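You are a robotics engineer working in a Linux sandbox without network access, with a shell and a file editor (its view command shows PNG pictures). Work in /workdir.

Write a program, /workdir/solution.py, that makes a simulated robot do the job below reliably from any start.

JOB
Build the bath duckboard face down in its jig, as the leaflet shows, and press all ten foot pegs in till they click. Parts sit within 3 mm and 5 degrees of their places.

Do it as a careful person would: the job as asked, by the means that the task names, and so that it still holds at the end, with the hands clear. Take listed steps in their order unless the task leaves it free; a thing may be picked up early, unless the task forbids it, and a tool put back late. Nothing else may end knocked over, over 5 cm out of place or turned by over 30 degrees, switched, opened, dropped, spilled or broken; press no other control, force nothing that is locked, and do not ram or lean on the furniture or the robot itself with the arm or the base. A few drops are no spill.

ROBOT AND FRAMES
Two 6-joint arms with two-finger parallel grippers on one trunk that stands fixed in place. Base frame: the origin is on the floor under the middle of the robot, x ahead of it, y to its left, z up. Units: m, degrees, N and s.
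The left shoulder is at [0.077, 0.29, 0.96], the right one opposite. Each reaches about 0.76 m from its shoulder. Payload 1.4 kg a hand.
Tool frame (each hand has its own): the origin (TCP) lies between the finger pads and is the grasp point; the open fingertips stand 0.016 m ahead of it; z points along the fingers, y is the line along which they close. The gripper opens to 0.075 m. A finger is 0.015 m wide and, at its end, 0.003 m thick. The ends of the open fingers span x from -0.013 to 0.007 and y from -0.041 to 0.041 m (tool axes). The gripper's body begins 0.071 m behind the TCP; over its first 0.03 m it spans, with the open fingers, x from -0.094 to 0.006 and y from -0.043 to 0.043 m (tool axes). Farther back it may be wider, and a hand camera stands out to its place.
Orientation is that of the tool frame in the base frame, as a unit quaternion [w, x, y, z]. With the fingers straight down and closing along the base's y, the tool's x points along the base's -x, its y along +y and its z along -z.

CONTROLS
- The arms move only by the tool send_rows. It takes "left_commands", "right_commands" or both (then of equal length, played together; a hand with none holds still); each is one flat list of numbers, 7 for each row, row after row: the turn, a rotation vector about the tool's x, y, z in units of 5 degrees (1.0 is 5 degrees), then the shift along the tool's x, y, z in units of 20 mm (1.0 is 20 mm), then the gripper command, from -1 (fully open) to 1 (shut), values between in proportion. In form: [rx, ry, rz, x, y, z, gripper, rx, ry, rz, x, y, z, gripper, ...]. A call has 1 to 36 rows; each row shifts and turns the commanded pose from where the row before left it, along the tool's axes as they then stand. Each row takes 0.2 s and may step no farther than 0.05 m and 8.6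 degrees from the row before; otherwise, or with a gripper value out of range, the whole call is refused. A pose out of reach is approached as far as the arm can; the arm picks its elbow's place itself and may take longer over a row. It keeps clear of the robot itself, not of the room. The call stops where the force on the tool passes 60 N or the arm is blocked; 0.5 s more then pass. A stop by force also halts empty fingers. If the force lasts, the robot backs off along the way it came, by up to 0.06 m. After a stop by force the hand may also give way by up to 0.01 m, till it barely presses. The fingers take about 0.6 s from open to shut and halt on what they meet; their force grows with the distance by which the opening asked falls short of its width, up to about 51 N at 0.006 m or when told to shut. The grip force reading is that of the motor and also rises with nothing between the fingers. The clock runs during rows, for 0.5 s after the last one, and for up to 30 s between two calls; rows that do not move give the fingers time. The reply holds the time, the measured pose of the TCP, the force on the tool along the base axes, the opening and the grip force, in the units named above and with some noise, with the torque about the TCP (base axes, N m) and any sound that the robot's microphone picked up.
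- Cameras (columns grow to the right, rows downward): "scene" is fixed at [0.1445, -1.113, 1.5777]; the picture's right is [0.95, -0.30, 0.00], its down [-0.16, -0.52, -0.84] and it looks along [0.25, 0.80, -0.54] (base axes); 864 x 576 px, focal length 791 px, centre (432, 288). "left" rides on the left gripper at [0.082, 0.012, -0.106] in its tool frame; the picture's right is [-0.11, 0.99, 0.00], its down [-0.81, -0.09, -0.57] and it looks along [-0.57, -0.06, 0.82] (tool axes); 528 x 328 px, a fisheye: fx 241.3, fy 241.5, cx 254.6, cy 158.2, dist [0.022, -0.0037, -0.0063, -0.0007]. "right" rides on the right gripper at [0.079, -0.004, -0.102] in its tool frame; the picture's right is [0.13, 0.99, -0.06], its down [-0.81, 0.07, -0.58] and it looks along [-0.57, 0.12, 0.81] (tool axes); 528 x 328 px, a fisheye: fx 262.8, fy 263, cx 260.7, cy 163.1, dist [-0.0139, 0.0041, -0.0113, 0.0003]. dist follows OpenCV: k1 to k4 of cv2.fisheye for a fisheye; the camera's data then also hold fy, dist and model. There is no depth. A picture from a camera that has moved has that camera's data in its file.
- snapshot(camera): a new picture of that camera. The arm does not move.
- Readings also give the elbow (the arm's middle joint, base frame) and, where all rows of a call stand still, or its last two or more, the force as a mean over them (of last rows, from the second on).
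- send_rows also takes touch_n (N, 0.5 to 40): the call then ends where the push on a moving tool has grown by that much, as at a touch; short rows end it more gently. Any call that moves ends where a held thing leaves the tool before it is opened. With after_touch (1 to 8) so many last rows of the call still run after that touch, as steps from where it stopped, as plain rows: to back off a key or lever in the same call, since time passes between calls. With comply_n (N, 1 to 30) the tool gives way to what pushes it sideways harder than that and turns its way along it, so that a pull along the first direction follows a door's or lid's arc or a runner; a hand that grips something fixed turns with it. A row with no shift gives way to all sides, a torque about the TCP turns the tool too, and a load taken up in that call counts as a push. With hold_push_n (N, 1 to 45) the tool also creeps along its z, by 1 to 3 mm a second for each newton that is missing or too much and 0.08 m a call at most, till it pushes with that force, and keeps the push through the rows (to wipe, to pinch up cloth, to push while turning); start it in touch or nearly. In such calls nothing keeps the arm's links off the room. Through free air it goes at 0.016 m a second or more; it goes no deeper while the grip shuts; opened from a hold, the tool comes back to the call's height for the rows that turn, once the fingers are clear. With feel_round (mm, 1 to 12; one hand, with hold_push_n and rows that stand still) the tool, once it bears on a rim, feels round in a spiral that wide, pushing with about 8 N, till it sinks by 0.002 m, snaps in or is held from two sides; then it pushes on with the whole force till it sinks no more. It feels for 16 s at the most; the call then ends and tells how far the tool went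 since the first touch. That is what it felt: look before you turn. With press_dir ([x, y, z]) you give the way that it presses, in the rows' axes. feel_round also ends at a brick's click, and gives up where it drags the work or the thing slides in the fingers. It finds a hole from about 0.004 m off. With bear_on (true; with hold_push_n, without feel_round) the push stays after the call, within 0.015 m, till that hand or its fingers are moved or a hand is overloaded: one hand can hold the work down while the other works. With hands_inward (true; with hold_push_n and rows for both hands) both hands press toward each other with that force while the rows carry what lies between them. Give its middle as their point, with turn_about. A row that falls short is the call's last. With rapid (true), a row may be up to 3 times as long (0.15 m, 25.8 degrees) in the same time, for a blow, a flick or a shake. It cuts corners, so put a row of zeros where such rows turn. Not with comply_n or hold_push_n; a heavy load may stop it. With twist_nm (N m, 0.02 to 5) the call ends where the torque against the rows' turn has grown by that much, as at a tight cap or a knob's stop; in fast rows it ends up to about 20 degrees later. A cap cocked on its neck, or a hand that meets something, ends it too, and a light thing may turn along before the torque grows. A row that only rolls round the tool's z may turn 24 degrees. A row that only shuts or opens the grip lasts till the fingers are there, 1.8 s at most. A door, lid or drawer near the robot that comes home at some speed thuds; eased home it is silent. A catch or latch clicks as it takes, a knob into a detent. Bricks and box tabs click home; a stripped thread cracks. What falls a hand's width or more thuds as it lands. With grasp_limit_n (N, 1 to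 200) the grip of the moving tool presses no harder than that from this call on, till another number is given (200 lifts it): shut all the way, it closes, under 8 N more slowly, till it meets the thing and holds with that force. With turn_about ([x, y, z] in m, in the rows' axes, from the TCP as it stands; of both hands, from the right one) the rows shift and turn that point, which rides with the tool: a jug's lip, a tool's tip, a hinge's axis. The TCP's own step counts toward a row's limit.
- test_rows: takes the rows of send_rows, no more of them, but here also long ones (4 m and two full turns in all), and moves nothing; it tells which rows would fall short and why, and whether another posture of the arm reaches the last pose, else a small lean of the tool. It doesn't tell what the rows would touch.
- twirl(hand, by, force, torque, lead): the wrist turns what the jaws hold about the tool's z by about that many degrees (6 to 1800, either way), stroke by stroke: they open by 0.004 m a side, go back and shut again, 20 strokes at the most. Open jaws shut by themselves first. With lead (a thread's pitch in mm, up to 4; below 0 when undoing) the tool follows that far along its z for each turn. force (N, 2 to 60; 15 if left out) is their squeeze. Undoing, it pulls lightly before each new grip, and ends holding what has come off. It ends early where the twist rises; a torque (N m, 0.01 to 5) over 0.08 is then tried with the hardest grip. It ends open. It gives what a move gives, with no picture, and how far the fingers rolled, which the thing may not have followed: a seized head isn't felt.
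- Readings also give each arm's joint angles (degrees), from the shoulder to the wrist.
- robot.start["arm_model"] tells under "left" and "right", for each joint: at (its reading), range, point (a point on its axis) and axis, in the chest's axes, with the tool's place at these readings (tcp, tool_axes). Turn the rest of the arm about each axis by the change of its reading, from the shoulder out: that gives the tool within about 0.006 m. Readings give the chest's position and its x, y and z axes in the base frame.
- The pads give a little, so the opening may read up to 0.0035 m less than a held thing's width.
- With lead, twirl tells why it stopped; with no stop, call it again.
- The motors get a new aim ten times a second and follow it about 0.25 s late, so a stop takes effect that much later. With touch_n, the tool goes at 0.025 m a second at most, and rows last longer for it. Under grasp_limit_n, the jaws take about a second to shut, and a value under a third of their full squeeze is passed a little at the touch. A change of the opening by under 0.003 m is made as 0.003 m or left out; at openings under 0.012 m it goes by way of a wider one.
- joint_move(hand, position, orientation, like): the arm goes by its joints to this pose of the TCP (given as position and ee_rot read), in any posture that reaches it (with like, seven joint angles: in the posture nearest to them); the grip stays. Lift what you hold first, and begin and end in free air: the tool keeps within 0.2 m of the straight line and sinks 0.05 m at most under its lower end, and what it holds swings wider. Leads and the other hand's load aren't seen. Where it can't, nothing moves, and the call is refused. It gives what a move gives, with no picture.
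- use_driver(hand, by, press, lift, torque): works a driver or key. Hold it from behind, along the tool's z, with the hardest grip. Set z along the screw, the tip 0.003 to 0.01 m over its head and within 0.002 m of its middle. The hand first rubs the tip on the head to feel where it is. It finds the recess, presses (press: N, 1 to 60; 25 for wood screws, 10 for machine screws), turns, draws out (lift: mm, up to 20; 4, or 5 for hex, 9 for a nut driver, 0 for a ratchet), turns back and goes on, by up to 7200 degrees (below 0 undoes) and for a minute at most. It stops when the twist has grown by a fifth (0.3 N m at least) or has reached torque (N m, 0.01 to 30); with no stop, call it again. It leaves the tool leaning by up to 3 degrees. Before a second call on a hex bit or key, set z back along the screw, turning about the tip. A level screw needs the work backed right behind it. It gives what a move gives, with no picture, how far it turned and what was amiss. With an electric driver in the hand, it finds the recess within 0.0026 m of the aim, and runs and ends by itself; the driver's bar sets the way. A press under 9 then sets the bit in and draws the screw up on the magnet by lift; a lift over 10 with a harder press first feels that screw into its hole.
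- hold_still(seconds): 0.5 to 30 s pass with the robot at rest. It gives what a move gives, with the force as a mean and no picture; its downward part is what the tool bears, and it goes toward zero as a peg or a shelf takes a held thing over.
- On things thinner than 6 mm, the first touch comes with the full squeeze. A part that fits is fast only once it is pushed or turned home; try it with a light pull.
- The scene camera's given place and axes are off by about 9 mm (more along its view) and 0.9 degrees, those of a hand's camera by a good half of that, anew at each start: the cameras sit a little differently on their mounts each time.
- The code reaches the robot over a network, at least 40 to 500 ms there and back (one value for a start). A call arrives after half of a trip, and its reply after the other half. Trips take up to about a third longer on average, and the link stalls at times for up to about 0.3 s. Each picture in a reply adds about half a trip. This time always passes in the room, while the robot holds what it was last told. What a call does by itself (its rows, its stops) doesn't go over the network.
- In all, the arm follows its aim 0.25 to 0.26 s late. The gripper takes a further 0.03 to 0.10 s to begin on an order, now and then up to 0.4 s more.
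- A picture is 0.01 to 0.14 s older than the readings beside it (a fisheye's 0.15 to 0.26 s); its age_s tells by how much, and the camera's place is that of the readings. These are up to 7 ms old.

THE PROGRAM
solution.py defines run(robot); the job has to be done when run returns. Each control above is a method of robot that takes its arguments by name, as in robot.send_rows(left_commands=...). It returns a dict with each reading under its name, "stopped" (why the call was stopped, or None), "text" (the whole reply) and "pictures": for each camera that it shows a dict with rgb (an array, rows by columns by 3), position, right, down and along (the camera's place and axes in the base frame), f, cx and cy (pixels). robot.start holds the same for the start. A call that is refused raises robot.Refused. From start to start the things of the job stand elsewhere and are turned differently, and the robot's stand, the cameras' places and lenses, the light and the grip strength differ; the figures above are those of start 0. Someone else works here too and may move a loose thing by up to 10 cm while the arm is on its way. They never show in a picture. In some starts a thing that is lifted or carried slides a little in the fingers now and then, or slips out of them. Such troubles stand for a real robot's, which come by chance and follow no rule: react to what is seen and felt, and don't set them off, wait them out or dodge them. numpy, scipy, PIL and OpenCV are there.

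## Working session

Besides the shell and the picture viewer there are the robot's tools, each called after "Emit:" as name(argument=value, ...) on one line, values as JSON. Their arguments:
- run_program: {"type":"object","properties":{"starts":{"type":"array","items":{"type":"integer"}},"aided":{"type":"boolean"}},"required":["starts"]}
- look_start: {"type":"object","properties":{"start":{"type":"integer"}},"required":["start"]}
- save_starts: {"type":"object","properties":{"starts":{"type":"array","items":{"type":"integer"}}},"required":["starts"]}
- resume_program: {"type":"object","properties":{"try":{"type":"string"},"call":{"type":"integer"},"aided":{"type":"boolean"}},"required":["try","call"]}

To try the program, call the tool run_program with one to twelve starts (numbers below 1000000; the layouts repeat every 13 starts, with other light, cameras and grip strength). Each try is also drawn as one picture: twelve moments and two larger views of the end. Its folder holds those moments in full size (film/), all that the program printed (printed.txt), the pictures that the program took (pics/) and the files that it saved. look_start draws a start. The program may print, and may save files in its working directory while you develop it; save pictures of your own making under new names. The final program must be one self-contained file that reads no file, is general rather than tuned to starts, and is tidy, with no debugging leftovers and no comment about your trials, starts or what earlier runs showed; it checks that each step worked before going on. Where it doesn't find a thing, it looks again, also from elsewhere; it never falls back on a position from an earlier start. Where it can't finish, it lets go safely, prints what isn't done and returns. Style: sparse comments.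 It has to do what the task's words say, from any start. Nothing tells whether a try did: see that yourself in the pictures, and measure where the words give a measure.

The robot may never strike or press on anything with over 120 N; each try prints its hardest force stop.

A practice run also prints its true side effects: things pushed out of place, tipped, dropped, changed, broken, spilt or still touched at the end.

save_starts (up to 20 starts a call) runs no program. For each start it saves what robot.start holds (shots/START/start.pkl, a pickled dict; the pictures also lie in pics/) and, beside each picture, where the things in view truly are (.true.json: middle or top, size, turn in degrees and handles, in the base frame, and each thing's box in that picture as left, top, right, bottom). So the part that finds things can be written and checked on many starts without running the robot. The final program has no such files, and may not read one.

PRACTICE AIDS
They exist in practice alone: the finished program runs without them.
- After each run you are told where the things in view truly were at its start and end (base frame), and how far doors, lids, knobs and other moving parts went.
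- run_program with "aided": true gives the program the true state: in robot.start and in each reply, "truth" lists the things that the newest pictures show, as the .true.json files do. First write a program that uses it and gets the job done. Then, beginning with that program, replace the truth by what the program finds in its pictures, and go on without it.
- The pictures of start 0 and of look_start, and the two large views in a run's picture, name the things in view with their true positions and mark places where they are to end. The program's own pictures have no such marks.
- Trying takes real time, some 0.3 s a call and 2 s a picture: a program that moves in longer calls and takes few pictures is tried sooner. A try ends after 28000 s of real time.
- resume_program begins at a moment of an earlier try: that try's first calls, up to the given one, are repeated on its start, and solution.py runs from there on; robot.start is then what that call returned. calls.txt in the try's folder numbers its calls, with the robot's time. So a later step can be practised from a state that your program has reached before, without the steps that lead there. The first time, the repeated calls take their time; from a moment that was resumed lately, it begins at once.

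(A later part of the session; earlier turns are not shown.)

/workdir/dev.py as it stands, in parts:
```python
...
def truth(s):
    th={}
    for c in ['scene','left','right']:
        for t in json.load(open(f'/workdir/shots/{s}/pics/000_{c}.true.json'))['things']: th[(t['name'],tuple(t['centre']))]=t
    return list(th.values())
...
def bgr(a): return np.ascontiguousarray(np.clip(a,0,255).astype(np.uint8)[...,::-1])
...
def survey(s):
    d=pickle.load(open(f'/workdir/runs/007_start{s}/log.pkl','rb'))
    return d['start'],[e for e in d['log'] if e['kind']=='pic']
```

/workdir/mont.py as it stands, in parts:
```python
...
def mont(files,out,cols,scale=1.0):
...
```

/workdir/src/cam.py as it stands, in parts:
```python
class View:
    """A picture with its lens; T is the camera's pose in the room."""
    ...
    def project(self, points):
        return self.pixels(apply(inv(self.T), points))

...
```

View /workdir/v/a.png

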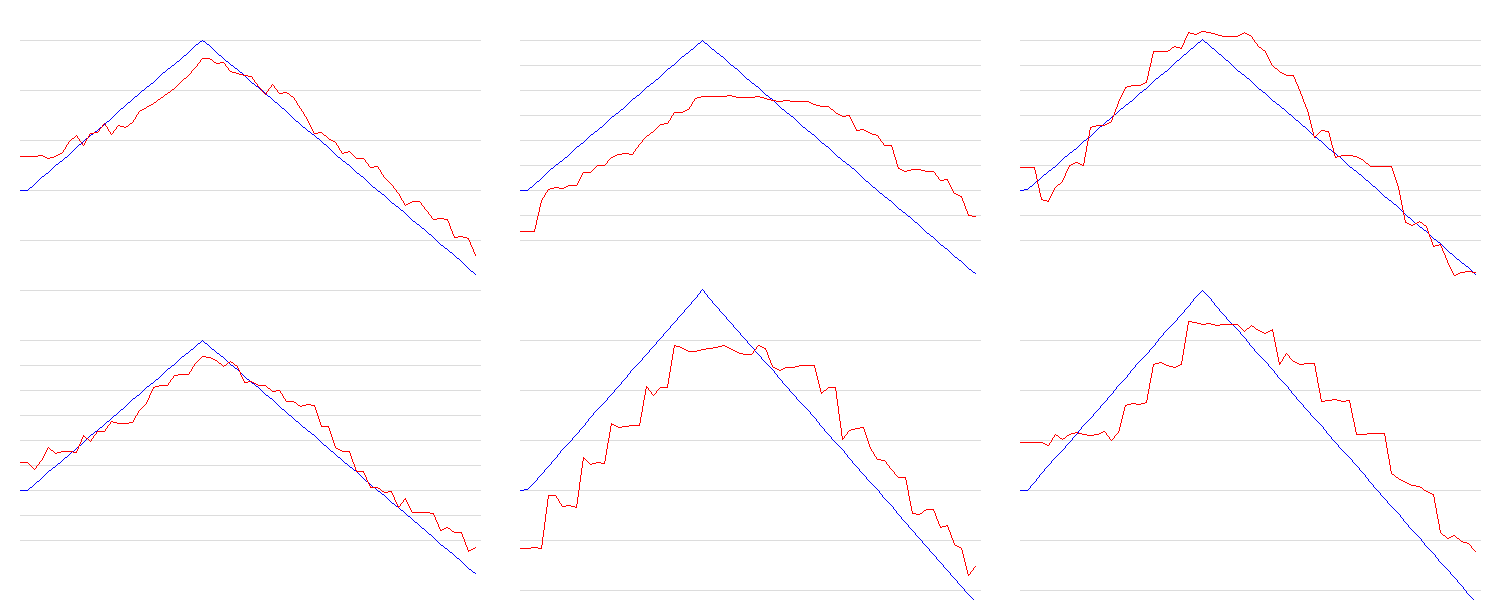

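```bash
cd /workdir && ls && cat src/kin.py src/cam.py src/fit.py
```

```text
crop.py
dev.py
fingerfit.py
handeye.pkl
jigfit.py
mont.py
obs5.pkl
pics
runs
shots
solution.py
src
start0
t1.py
t2.py
t3.py
t4.py
t5.py
t6.py
t7.py
v
import numpy as np
import cv2
from scipy import ndimage, optimize
from scipy.spatial.transform import Rotation

UP = np.array([0.0, 0.0, 1.0])
DEG = np.pi / 180
BASES = {"left": np.array([0.06, 0.3, 0.96]), "right": np.array([0.06, -0.3, 0.96])}
LINKS = np.array([0.02, 0.264, 0.25224, 0.074])
CRANK = -13.76 * DEG
TOOL = np.array([0.044, 0.0, 0.1663])
LOWEST = np.array([-140, -80, 20, -87, -85, -116]) * DEG
HIGHEST = np.array([140, 116, 170, 87, 85, 116]) * DEG


def unit(v):
    return v / np.linalg.norm(v, axis=-1, keepdims=True)


def rot(vector):
    return cv2.Rodrigues(np.asarray(vector, float))[0]


def rotvec(matrix):
    return Rotation.from_matrix(matrix).as_rotvec()


def wrap(angle, period=2 * np.pi):
    return (angle + period / 2) % period - period / 2


def heading(yaw):
    return np.array([np.cos(yaw), np.sin(yaw), 0.0])


def pose(R, p):
    T = np.zeros(np.broadcast_shapes(np.shape(R)[:-2], np.shape(p)[:-1]) + (4, 4))
    T[..., :3, :3], T[..., :3, 3], T[..., 3, 3] = R, p, 1
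    return T


def inv(T):
    return pose(T[:3, :3].T, -T[:3, :3].T @ T[:3, 3])


def apply(T, points):
    return np.asarray(points) @ T[:3, :3].T + T[:3, 3]


def nudge(six):
    return pose(rot(six[:3]), six[3:6])


def about(axis, angle):
    """Turns about a base axis (0, 1 or 2), for one angle or an array of them."""
    angle = np.asarray(angle, float)
    i, j = (axis + 1) % 3, (axis + 2) % 3
    R = np.zeros(angle.shape + (3, 3))
    R[..., axis, axis] = 1
    R[..., i, i] = R[..., j, j] = np.cos(angle)
    R[..., j, i], R[..., i, j] = np.sin(angle), -np.sin(angle)
    return R


def tool_axes(yaw, tilt=0.0, lean=0.0):
    """Fingers down, then tilted ahead about their closing line, then leant to the left."""
    return about(2, yaw) @ about(0, lean) @ about(1, np.pi - np.asarray(tilt))


def joints_at(side, q):
    """Shoulder, elbow and the two wrist points."""
    out = heading(q[0])
    angles = np.array([np.pi / 2, q[1], q[1] + q[2] + CRANK, q[1] + q[2] + q[3]])[:, None]
    return BASES[side] + np.cumsum(LINKS[:, None] * (np.sin(angles) * out + np.cos(angles) * UP), 0)


def forward(side, q):
    R = about(2, q[0]) @ about(1, q[1] + q[2] + q[3]) @ about(0, -q[4]) @ about(2, q[5])
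    return pose(R, joints_at(side, q)[3] + R @ TOOL)


def inverse(side, T):
    """Joint angles for tool poses, and whether the arm can take them."""
    R = T[..., :3, :3]
    wrist = T[..., :3, 3] - R @ TOOL - BASES[side]
    yaw = np.arctan2(wrist[..., 1], wrist[..., 0])
    local = about(2, -yaw) @ R
    pitch = np.arctan2(local[..., 0, 2], local[..., 2, 2]) % (2 * np.pi)
    r = np.hypot(wrist[..., 0], wrist[..., 1]) - LINKS[0] - LINKS[3] * np.sin(pitch)
    z = wrist[..., 2] - LINKS[3] * np.cos(pitch)
    upper, fore = LINKS[1:3]
    bend = np.arccos(np.clip((r * r + z * z - upper ** 2 - fore ** 2) / (2 * upper * fore), -1, 1))
    lift = np.arctan2(r, z) - np.arctan2(fore * np.sin(bend), upper + fore * np.cos(bend))
    q = np.stack([yaw, lift, bend - CRANK, pitch - lift - bend + CRANK, np.arcsin(np.clip(local[..., 1, 2], -1, 1)),
                  np.arctan2(local[..., 1, 0], local[..., 1, 1])], -1)
    return q, np.all((q > LOWEST) & (q < HIGHEST), -1)


def jacobian(side, q, point=(0, 0, 0)):
    """Shift of a tool point (rows 0-2) and turn (rows 3-5) per joint, in base axes."""
    T = forward(side, q)
    J = np.zeros((6, 6))
    for k, step in enumerate(np.eye(6) * 1e-5):
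        moved = forward(side, q + step)
        J[:3, k] = apply(moved, point) - apply(T, point)
        J[3:, k] = rotvec(moved[:3, :3] @ T[:3, :3].T)
    return J / 1e-5


class View:
    """A picture with its lens; T is the camera's pose in the room."""

    def __init__(self, picture):
        self.rgb = np.asarray(picture["rgb"], np.float32)
        axes = np.array([picture[k] for k in ("right", "down", "along")], float).T
        self.given = pose(Rotation.from_matrix(axes).as_matrix(), picture["position"])
        self.T = self.given.copy()
        self.focal = np.array([picture["f"], picture.get("fy", picture["f"])], float)
        self.centre = np.array([picture["cx"], picture["cy"]], float) - 0.5
        self.dist = np.asarray(picture["dist"], float) if picture.get("model") == "fisheye" else None
        self.usable = np.ones(self.rgb.shape[:2], bool)

    def bend(self, angle):
        a2, k = angle * angle, self.dist
        return angle * (1 + a2 * (k[0] + a2 * (k[1] + a2 * (k[2] + a2 * k[3]))))

    def pixels(self, local):
        """Pixels of points given in the camera's own frame."""
        if self.dist is None:
            return local[..., :2] / np.maximum(local[..., 2:], 1e-3) * self.focal + self.centre
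        radius = np.maximum(np.hypot(local[..., 0], local[..., 1]), 1e-9)
        angle = np.arctan2(radius, local[..., 2])
        bent = self.bend(np.minimum(angle, 1.25)) + 3 * np.maximum(angle - 1.25, 0)
        return local[..., :2] * (bent / radius)[..., None] * self.focal + self.centre

    def project(self, points):
        return self.pixels(apply(inv(self.T), points))

    def local_rays(self, uv):
        xy = (np.asarray(uv, float) - self.centre) / self.focal
        if self.dist is None:
            return unit(np.concatenate([xy, np.ones_like(xy[..., :1])], -1))
        bent = np.maximum(np.linalg.norm(xy, axis=-1, keepdims=True), 1e-9)
        table = np.linspace(0, 1.35, 700)
        angle = np.interp(bent, np.maximum.accumulate(self.bend(table)), table)
        return np.concatenate([xy / bent * np.sin(angle), np.cos(angle)], -1)

    def on_level(self, uv, z):
        rays = self.local_rays(uv) @ self.T[:3, :3].T
        return self.T[:3, 3] + rays * (z - self.T[2, 3]) / np.minimum(rays[..., 2:], -1e-3)


class Shape:
    """Edge samples of a rigid thing, and the boxes that hide what lies behind it."""

    def __init__(self):
        self.rows, self.boxes, self.rounds = [], [], []

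    def edge(self, a, b, face_a, face_b, kind, gap):
        length = np.linalg.norm(b - a)
        count = max(1, int(length / gap))
        margin = min(0.0025, 0.4 * length) / length
        for t in (np.linspace(margin, 1 - margin, count) if count > 1 else [0.5]):
            self.rows.append(np.r_[a + t * (b - a), (b - a) / length, face_a, face_b, kind])

    def box(self, centre, size, kind, gap, top_only=False):
        centre, half, axes = np.asarray(centre, float), np.asarray(size) / 2, np.eye(3)
        self.boxes.append(np.r_[centre - half, centre + half])
        for k, i, j in ((0, 1, 2), (1, 0, 2), (2, 0, 1)):
            for si in (-1, 1):
                for sj in (-1, 1):
                    if top_only and (k == 2 or sj < 0):
                        continue
                    middle = centre + si * half[i] * axes[i] + sj * half[j] * axes[j]
                    self.edge(middle - half[k] * axes[k], middle + half[k] * axes[k], si * axes[i], sj * axes[j], kind, gap)

    def hole(self, centre, radius):
        for angle in np.arange(10) * np.pi / 5:
            out = heading(angle)
            self.rows.append(np.r_[centre + radius * out, np.cross(UP, out), out, UP, HOLE])

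    def done(self):
        self.rows, self.boxes = np.array(self.rows), np.array(self.boxes)
        return self

    def outline(self, eye):
        """Points, tangents, outward directions and kinds of the edges that face an eye."""
        point, tangent, a, b, kind = np.split(self.rows, [3, 6, 9, 12], axis=1)
        kind = kind[:, 0].astype(int)
        sight = unit(eye - point)
        sees_a, sees_b = (sight * a).sum(1), (sight * b).sum(1)
        keep = np.where((kind == HOLE) | (kind == RIM), sees_b > 0.1, sees_a * sees_b < 0)
        outward = np.where(((kind == HOLE) | (kind == RIM))[:, None], a, a + b)
        return point[keep], tangent[keep], outward[keep], kind[keep]

    def hides(self, eye, points, grow):
        rays = points - eye
        length = np.linalg.norm(rays, axis=1)
        inverse_ray = 1 / np.where(np.abs(rays) < 1e-9, 1e-9, rays)[:, None]
        near = (self.boxes[:, :3] - grow - eye) * inverse_ray
        far = (self.boxes[:, 3:] + grow - eye) * inverse_ray
        enter, leave = np.minimum(near, far).max(2), np.maximum(near, far).min(2)
        return ((enter < leave) & (enter > 0) & (enter < 1 - 0.003 / length[:, None])).any(1)


DARK, HOLE, WOOD, RIM = range(4)


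def sample(image, uv):
    uv = np.asarray(uv, np.float32)
    return cv2.remap(image, uv[..., 0], uv[..., 1], cv2.INTER_LINEAR, borderMode=cv2.BORDER_REPLICATE)
```

```bash
cd /workdir && cat src/x_probe.py dev.py mont.py crop.py; cat jigfit.py fingerfit.py
```

```text
import pickle, time
class Arm:
    def __init__(s, robot, side):
        s.robot, s.side = robot, side
        m = robot.start['arm_model'][side]
        s.cmd = pose(Rotation.from_matrix(np.array(m['tool_axes']).T).as_matrix(), np.array(m['tcp']) + [0, 0, 0.96])
        s.grip = -1; s.r = robot.start
    def meas(s):
        q = s.r[s.side + '_ee_rot']
        return pose(Rotation.from_quat([q[1], q[2], q[3], q[0]]).as_matrix(), s.r[s.side + '_position'])
    def rows(s, Ts, **kw):
        rows = []
        for T in Ts:
            D = inv(s.cmd) @ T
            rows += list(rotvec(D[:3, :3]) / (5 * DEG)) + list(D[:3, 3] / 0.02) + [s.grip]
            s.cmd = T
        s.r = s.robot.send_rows(**{s.side + '_commands': [float(x) for x in rows]}, **kw)
        LOG.append(dict(kind='move', side=s.side, cmd=s.cmd.copy(), meas=s.meas(), r=s.r, kw=kw))
        if s.r['stopped']: print('STOP', s.r['stopped'])
        return s.r
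    def go(s, T, step=0.03, still=3, **kw):
        D = inv(s.cmd) @ T; w = rotvec(D[:3, :3])
        n = int(max(1, np.ceil(np.linalg.norm(D[:3, 3]) / step), np.ceil(np.linalg.norm(w) / (7 * DEG))))
        return s.rows([s.cmd @ pose(rot(w * k / n), D[:3, 3] * k / n) for k in range(1, n + 1)] + [T] * still, **kw)
    def snap(s, cam=None):
        cam = cam or s.side
        r = s.robot.snapshot(camera=cam)
        LOG.append(dict(kind='pic', cam=cam, side=s.side, cmd=s.cmd.copy(), meas=s.meas(), r=s.r, pic=r['pictures'][cam], truth=r.get('truth')))
LOG = []
def run(robot):
    try: probe(robot)
    finally: pickle.dump(dict(start=robot.start, log=LOG), open('log.pkl', 'wb'))
def look_pose(side, target, dist, want_yaw=None, wy=0.1):
    g = np.mgrid[-150:151:10, -30:41:5, -40:41:5].reshape(3, -1) * DEG
    R = tool_axes(*g)
    ray = np.array([-np.sin(20*DEG), 0, np.cos(20*DEG)])
    T = pose(R, target - R @ (np.array([0.08, 0, -0.104]) + dist * ray))
    q, ok = inverse(side, T)
    ok &= (q[:, 2] > 32 * DEG) & (T[:, 2, 3] > 0.83)
    cost = np.arccos(np.clip(-(R @ ray)[:, 2],-1,1)) + 0.2 * abs(g[2]) + wy * abs(g[0] - (want_yaw or 0)) + 1e3 * ~ok
    assert ok.any()
    return T[cost.argmin()]
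def jgo(A, T):
    q0 = inverse(A.side, A.cmd)[0]; q1 = inverse(A.side, T)[0]
    n = int(np.ceil(max(abs(q1 - q0).sum() / (8 * DEG), np.linalg.norm(T[:3, 3] - A.cmd[:3, 3]) / 0.03, 1)))
    Ts = [forward(A.side, q0 + (q1 - q0) * k / n) for k in range(1, n + 1)] + [T] * 3
    for k in range(0, len(Ts), 36): A.rows(Ts[k:k + 36])
import pickle,json,glob,sys,os
for f in ['kin','cam']:
    exec(open(f'/workdir/src/{f}.py').read())
from mont import mont
np.set_printoptions(precision=4,suppress=True,linewidth=170)
def truth(s):
    th={}
    for c in ['scene','left','right']:
        for t in json.load(open(f'/workdir/shots/{s}/pics/000_{c}.true.json'))['things']: th[(t['name'],tuple(t['centre']))]=t
    return list(th.values())
def start(s): return pickle.load(open(f'/workdir/shots/{s}/start.pkl','rb'))
def bgr(a): return np.ascontiguousarray(np.clip(a,0,255).astype(np.uint8)[...,::-1])
def tool0(st,side):
    m=st['arm_model'][side]
    return pose(Rotation.from_matrix(np.array(m['tool_axes']).T).as_matrix(), np.array(m['tcp']) + [0, 0, 0.96])
def survey(s):
    d=pickle.load(open(f'/workdir/runs/007_start{s}/log.pkl','rb'))
    return d['start'],[e for e in d['log'] if e['kind']=='pic']
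import sys,cv2,numpy as np
def mont(files,out,cols,scale=1.0):
    ims=[cv2.imread(f) if isinstance(f,str) else f for f in files]
    ims=[cv2.resize(i,None,fx=scale,fy=scale,interpolation=cv2.INTER_CUBIC if scale>1 else cv2.INTER_AREA) for i in ims]
    h=max(i.shape[0] for i in ims); w=max(i.shape[1] for i in ims)
    rows=(len(ims)+cols-1)//cols
    M=np.zeros((rows*h,cols*w,3),np.uint8)
    for k,i in enumerate(ims):
        M[k//cols*h:k//cols*h+i.shape[0],k%cols*w:k%cols*w+i.shape[1]]=i
    cv2.imwrite(out,M)
if __name__=='__main__':
    mont(sys.argv[4:],sys.argv[1],int(sys.argv[2]),float(sys.argv[3]))
import sys,cv2
f,x0,y0,x1,y1,s,out=sys.argv[1],*map(int,sys.argv[2:6]),float(sys.argv[6]),sys.argv[7]
i=cv2.imread(f)[y0:y1,x0:x1]
cv2.imwrite(out,cv2.resize(i,None,fx=s,fy=s,interpolation=cv2.INTER_CUBIC))
from dev import *
exec(open('src/fit.py').read())
NAMES='plate sx sl sw sh pitch bx bw bl bh px pd py pw pl ph hx hy'.split()
D0=np.array([8,105,20,8,5,42,125,8,200,5,65,16.5,108,8,8,21,134,119])*1e-3
def jig_shape(D):
    plate,sx,sl,sw,sh,pitch,bx,bw,bl,bh,px,pd,py,pw,pl,ph,hx,hy=D
    S=Shape()
    S.box([0,0,-plate/2],[2*hx,2*hy,plate],RIM,0.0141,True)
    for a in (-1,1):
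        for k in range(6): S.box([a*sx,(k-2.5)*pitch,sh/2],[sl,sw,sh],DARK,0.0056)
        S.box([a*bx,0,bh/2],[bw,bl,bh],DARK,0.0121)
        for b in (-1,1):
            for c in (-1,1): S.box([a*px+c*pd,b*py,ph/2],[pw,pl,ph],DARK,0.0056)
    return S.done()
def measure(v,S,T,reach,mask=None):
    # T: object in camera
    eye=inv(T)[:3,3]
    point,tan,out,kind=S.outline(eye)
    idx=np.array([np.argmin(np.abs(S.rows[:,:3]-p).sum(1)) for p in point])
    uv=v.pixels(apply(T,point)); t=unit(v.pixels(apply(T,point+1e-4*tan))-uv); n=t[:,::-1]*[1,-1]
    n*=np.sign((n*(v.pixels(apply(T,point+1e-4*out))-uv)).sum(1))[:,None]
    H,W=v.rgb.shape[:2]
    ok=~S.hides(eye,point,0.0)&(uv[:,0]>4)&(uv[:,0]<W-5)&(uv[:,1]>4)&(uv[:,1]<H-5)
    ok&=sample(v.usable.astype(np.float32),uv[None])[0]>0.99
    g=cv2.GaussianBlur(v.rgb.mean(2),(0,0),0.6)
    st=np.arange(-reach-1,reach+1.01,0.5)
    pr=sample(g,uv[:,None]+n[:,None]*st[None,:,None])
    gr=(pr[:,2:]-pr[:,:-2])*np.where(kind==RIM,-1,1)[:,None]; st=st[1:-1]
    peak=(gr[:,1:-1]>=gr[:,2:])&(gr[:,1:-1]>gr[:,:-2])
    sc=np.where(peak,gr[:,1:-1],0)*np.exp(-0.5*(st[1:-1]/reach)**2)
    k=sc.argmax(1)+1; r=np.arange(len(k))
    a,b,c=gr[r,k-1],gr[r,k],gr[r,k+1]
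    off=st[k]+0.25*(a-c)/np.minimum(a-2*b+c,-1e-6)
    ok&=sc.max(1)>6
    return idx[ok],(uv+n*off[:,None])[ok],n[ok],kind[ok]
def refine(v,S,T,reaches=(8,6,4,3,2,2)):
    for reach in reaches:
        idx,uv,n,kind=measure(v,S,T,reach)
        P=S.rows[idx,:3]
        f=lambda x:((v.pixels(apply(T@nudge(x),P))-uv)*n).sum(1)
        o=optimize.least_squares(f,np.zeros(6),loss='cauchy',f_scale=reach/4,x_scale=0.01)
        T=T@nudge(o.x)
    return T,np.median(np.abs(o.fun)),len(idx)
def coarse(v,S,T,R=30):
    g=np.log(cv2.GaussianBlur(v.rgb.mean(2),(0,0),1.5)+10); gx=cv2.Sobel(g,cv2.CV_32F,1,0)*v.usable; gy=cv2.Sobel(g,cv2.CV_32F,0,1)*v.usable
    m=np.hypot(gx,gy)+0.5; gx/=m; gy/=m
    best=(-1e9,)
    for roll in np.arange(-6,6.1,1.5)*DEG:
      for dz in (-.012,-.006,0,.006,.012):
        T1=pose(rot([0,0,roll]),[0,0,dz])@T
        point,tan,out,kind=S.outline(inv(T1)[:3,3])
        uv=v.pixels(apply(T1,point)); t=unit(v.pixels(apply(T1,point+1e-4*tan))-uv); n=t[:,::-1]*[1,-1]
        n*=(np.sign((n*(v.pixels(apply(T1,point+1e-4*out))-uv)).sum(1))*np.where(kind==RIM,-1,1))[:,None]
        dx=(v.pixels(apply(pose(rot([0,1/v.focal[0],0]),0)@T1,point))-uv);dy=(v.pixels(apply(pose(rot([1/v.focal[0],0,0]),0)@T1,point))-uv)
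        G=np.mgrid[-R:R+1:2,-R:R+1:2].reshape(2,-1).T
        U=uv[None]+G[:,0,None,None]*dx+G[:,1,None,None]*dy
        sc=(sample(gx,U)*n[:,0]+sample(gy,U)*n[:,1]).sum(1)
        k=sc.argmax()
        if sc[k]>best[0]: best=(sc[k],pose(rot([G[k,1]/v.focal[0],G[k,0]/v.focal[0],0]),0)@T1)
    return best[1]
def dark_mask(v):
    d=(v.rgb.max(2)<75).astype(np.uint8)
    d=cv2.morphologyEx(d,cv2.MORPH_OPEN,np.ones((17,17),np.uint8))
    v.usable=cv2.dilate(d,np.ones((13,13),np.uint8))==0
def draw(v,S,T,k=2):
    im=cv2.resize(bgr(v.rgb),None,fx=k,fy=k,interpolation=cv2.INTER_CUBIC)
    p=S.outline(inv(T)[:3,3])[0]
    for u in (v.pixels(apply(T,p))+0.5)*k-0.5:
        if abs(u).max()<5000: cv2.circle(im,tuple(int(round(x)) for x in u),1,(0,255,0),-1)
    return im
def jig_truth(th):
    j=[t for t in th if 'jig' in t['name']][0]; s=(j['size'][0]+j['size'][1])/0.51
    return pose(rot([0,0,j['yaw']*DEG]),j['centre'][:2]+[j['foot_top_z'][0]+0.009*s]),s
if __name__=='__main__':
    S=jig_shape(D0); obs=[]
    for run in ['003_start5','006_start5']:
        d=pickle.load(open(f'runs/{run}/log.pkl','rb')); Tj,s=jig_truth(d['start']['truth'])
        for e in d['log']:
            if e['kind']!='pic': continue
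            v=View(e['pic']); dark_mask(v)
            T=inv(v.T)@Tj; T[:3,3]/=s
            try: T,res,n=refine(v,S,coarse(v,S,T))
            except Exception as ex: continue
            Tm=T.copy();Tm[:3,3]*=s
            E=inv(v.T)@Tj@inv(Tm)
            print(run,round(res,2),n,rotvec(E[:3,:3]).round(4)/DEG,E[:3,3]*1000)
            if res<0.7 and n>80: obs.append([v,T,e,s,Tj])
    for st in range(20):
        v=View(start(st)['pictures']['scene']); Tj,s=jig_truth(truth(st)); dark_mask(v)
        T=inv(v.T)@Tj; T[:3,3]/=s
        T,res,n=refine(v,S,coarse(v,S,T),(3,2,2))
        if res<0.3: obs.append([v,T,None,s,Tj])
    D=D0.copy()
    for it in range(3):
        S=jig_shape(D)
        dS=np.array([(jig_shape(D+1e-6*e).rows[:,:3]-S.rows[:,:3])/1e-6 for e in np.eye(len(D))])
        N=len(D)+2
        A=np.eye(N)*1e3;b=np.zeros(N); A[5,5]=1e16;allr=[]
        A[-1,-1]=A[-2,-2]=1
        for o in obs:
            v=o[0]; o[1]=T=refine(v,S,o[1],(2,2))[0]
            idx,uv,n,kind=measure(v,S,T,2); P=S.rows[idx,:3]
            f=lambda T,P:((v.pixels(apply(T,P))-uv)*n).sum(1)
            r=f(T,P); w=1/(1+(r/0.4)**2); allr.append(np.median(abs(r)))
            Jp=np.array([(f(T@nudge(e*1e-6),P)-r)/1e-6 for e in np.eye(6)]).T
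            Jd=np.array([(f(T,P+1e-6*x[idx])-r)/1e-6 for x in dS]+[np.where(kind==RIM,-1,1)*(v.dist is None),np.where(kind==RIM,-1,1)*(v.dist is not None)]).T
            sw=np.sqrt(w)[:,None];Jp*=sw;Jd*=sw;r=r*sw[:,0]
            Jd-=Jp@np.linalg.lstsq(Jp,Jd,rcond=None)[0]
            A+=Jd.T@Jd;b-=Jd.T@r
        x=np.linalg.solve(A,b);D+=x[:-2]
        print(len(obs),np.mean(allr),dict(zip(NAMES,(D*1000).round(2).tolist())),x[-2:])
    pickle.dump([(o[1],{k:x for k,x in o[2].items() if k!='pic'},o[0].T,o[3],o[4]) for o in obs if o[2]],open('obs5.pkl','wb'))
    mont([draw(o[0],S,o[1]) for o in (obs[4],obs[7],obs[16],obs[26])],'v/a.png',2,0.9)
from dev import *
NAMES='y0 t0 x1 t1 z1 x2 t2 z2 xb xc yc bias'.split()
D0=np.array([0,2,7,7.3,-13,7,24.5,-52,-3,-80,0,0])*1e-3
def outline(D,w):
    y0,t0,x1,t1,z1,x2,t2,z2,xb,xc,yc,b=D
    segs=[((.007,y0,.016),(.007,t0,.016),[.3,.5,.7],(0,0,1)),((.007,t0,.016),(x1,t1,z1),np.linspace(.08,.92,10),(0,1,0)),((x1,t1,z1),(x2,t2,z2),np.linspace(.05,.9,10),(0,1,0)),((xb,y0,.016),(xc,yc,-.05),np.linspace(.03,.9,12),(0,-1,0))]
    R=[]
    for sg in (-1,1):
        for a,b,ts,o in segs:
            a=np.array(a);b=np.array(b);m=np.array([1,sg,1])
            for t in ts: R.append(np.r_[(a+t*(b-a)+[0,w/2,0])*m,unit(b-a)*m,o*m])
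    R=np.array(R);return R[:,:3],R[:,3:6],R[:,6:]
def normals(v,T,P,t,o):
    uv=v.pixels(apply(T,P)); t=unit(v.pixels(apply(T,P+1e-4*t))-uv); n=t[:,::-1]*[1,-1]
    return uv,n*np.sign((n*(v.pixels(apply(T,P+1e-4*o))-uv)).sum(1))[:,None]
sample=lambda im,uv:cv2.remap(im,*np.moveaxis(np.float32(uv),-1,0).copy(),cv2.INTER_LINEAR)
def meas(v,uv,n,reach):
    g=cv2.GaussianBlur(v.rgb.mean(2),(0,0),0.6)
    st=np.arange(-reach-1,reach+1.01,0.5)
    pr=sample(g,uv[:,None]+n[:,None]*st[None,:,None])
    gr=(pr[:,2:]-pr[:,:-2]); st=st[1:-1]
    peak=(gr[:,1:-1]>=gr[:,2:])&(gr[:,1:-1]>gr[:,:-2])
    sc=np.where(peak,gr[:,1:-1],0)*np.exp(-0.5*(st[1:-1]/reach)**2)
    k=sc.argmax(1)+1; r=np.arange(len(k))
    a,b,c=gr[r,k-1],gr[r,k],gr[r,k+1]
    return uv+n*(st[k]+0.25*(a-c)/np.minimum(a-2*b+c,-1e-6)*(sc.max(1)>6))[:,None],sc.max(1)>6
arms=[]
for s in [0,1,2,3,4,6,7,8,9,11,12]:
    st,P=survey(s)
    for side in ('left','right'):
        X=inv(tool0(st,side))@View(st['pictures'][side]).T
        vs=[(View(e['pic']),e['r'][side+'_grip_width']) for e in P if e['cam']==side and e['r'][side+'_grip_width']>0.02][:4]
        G=np.mgrid[-12:13,-12:13,-14:15:2].reshape(3,-1).T*1e-3; sc=0
        for v,w in vs:
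            p,t,o=outline(D0,w); uv,n=normals(v,inv(X),p,t,o)
            g=np.log(cv2.GaussianBlur(v.rgb.mean(2),(0,0),1.2)+10); gx=cv2.Sobel(g,cv2.CV_32F,1,0); gy=cv2.Sobel(g,cv2.CV_32F,0,1);m=np.hypot(gx,gy)+.5
            U=v.pixels(apply(inv(X),p)+G[:,None]); sc=sc+(sample(gx/m,U)*n[:,0]+sample(gy/m,U)*n[:,1]).mean(1)
        arms.append([X,np.r_[0,0,0,G[sc.argmax()]],vs,s,side])
D=D0.copy()
for reach in (5,4,3,2,2,2):
    A=np.eye(len(D))*1e3;b=np.zeros(len(D));rr=[]
    for a in arms:
        X,x,vs=a[:3]; M=[]
        for v,w in vs:
            uv,n=normals(v,nudge(x)@inv(X),*outline(D,w)); M.append((*meas(v,uv,n,reach),n))
        f=lambda x,D:np.concatenate([(((v.pixels(apply(nudge(x)@inv(X),outline(D,w)[0]))-m[0])*m[2]).sum(1)+D[-1]*1e3)*m[1] for (v,w),m in zip(vs,M)]+[x[:3]/0.02])
        o=optimize.least_squares(f,x,args=(D,),loss='cauchy',f_scale=reach/4,x_scale=.01); a[1]=x=o.x
        r=f(x,D); sw=(1+(r/(reach/4))**2)[:,None]**-.5; rr.append(np.median(abs(r[r!=0])))
        Jp=np.array([(f(x+e*1e-6,D)-r)/1e-6 for e in np.eye(6)]).T*sw; Jd=np.array([(f(x,D+e*1e-6)-r)/1e-6 for e in np.eye(len(D))]).T*sw
        Jd-=Jp@np.linalg.lstsq(Jp,Jd,rcond=None)[0];A+=Jd.T@Jd;b-=Jd.T@(r*sw[:,0])
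    D+=np.linalg.solve(A,b); print(np.mean(rr).round(3),dict(zip(NAMES,(D*1000).round(2).tolist())))
xs=np.array([a[1] for a in arms])*([1/DEG]*3+[1e3]*3); print(xs.mean(0),xs.std(0),abs(xs).max(0))
pickle.dump({(a[3],a[4]):(a[0],a[0]@inv(nudge(a[1]))) for a in arms},open('handeye.pkl','wb'))
```

View /workdir/start0/pics/000_scene.png

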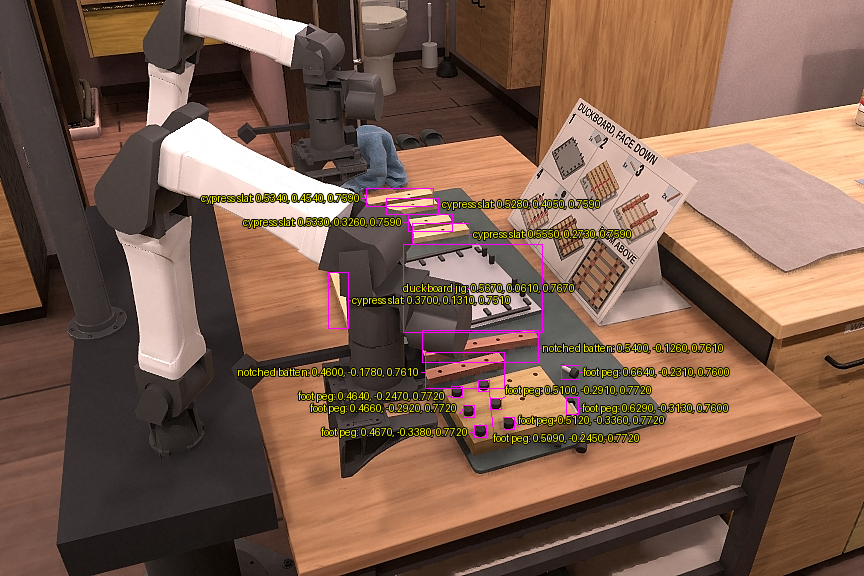

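```bash
cd /workdir && cat > t8.py <<'E'
from dev import *
ims=[]
for s in [0,1,2,3,4,6,7,8,9,10,11,12]:
    st,P=survey(s)
    v=View(P[0]['pic'])
    th=truth(s); z=[t for t in th if 'jig' in t['name']][0]['foot_top_z'][0]+0.012
    X,Y=np.meshgrid(np.arange(0.78,0.2,-0.002),np.arange(0.72,-0.58,-0.002),indexing='ij')
    uv=v.project(np.stack([X,Y,X*0+z],-1)).astype(np.float32)
    im=bgr(cv2.remap(v.rgb,uv[...,0],uv[...,1],cv2.INTER_LINEAR))
    cv2.putText(im,str(s),(5,25),0,0.9,(0,255,0),2)
    for b in (0.3,-0.3): cv2.circle(im,(int((0.72-b)/0.002),int((0.78-0.06)/0.002)),int(0.49/0.002),(255,0,0),1)
    ims.append(im)
mont(ims,'v/a.png',3,1.0)
st,P=survey(4)
mont([bgr(e['pic']['rgb']) for e in P[1:]],'v/b.png',4,0.9)
print(json.dumps(truth(4)[:3]))
E
python t8.py
```

```text
[{"name": "duckboard jig", "centre": [0.484, 0.167, 0.763], "size": [0.253, 0.225, 0.029], "yaw": -84.0, "tilt": 0, "foot_top_z": [0.748, 0.777], "box": [423, 144, 518, 221]}, {"name": "cypress slat", "centre": [0.459, 0.333, 0.755], "size": [0.225, 0.03, 0.013], "yaw": 179.0, "tilt": 0, "foot_top_z": [0.748, 0.761], "box": [484, 145, 530, 210]}, {"name": "cypress slat", "centre": [0.472, 0.397, 0.755], "size": [0.225, 0.03, 0.013], "yaw": 10.0, "tilt": 0, "foot_top_z": [0.748, 0.761], "box": [495, 152, 534, 211]}]
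```

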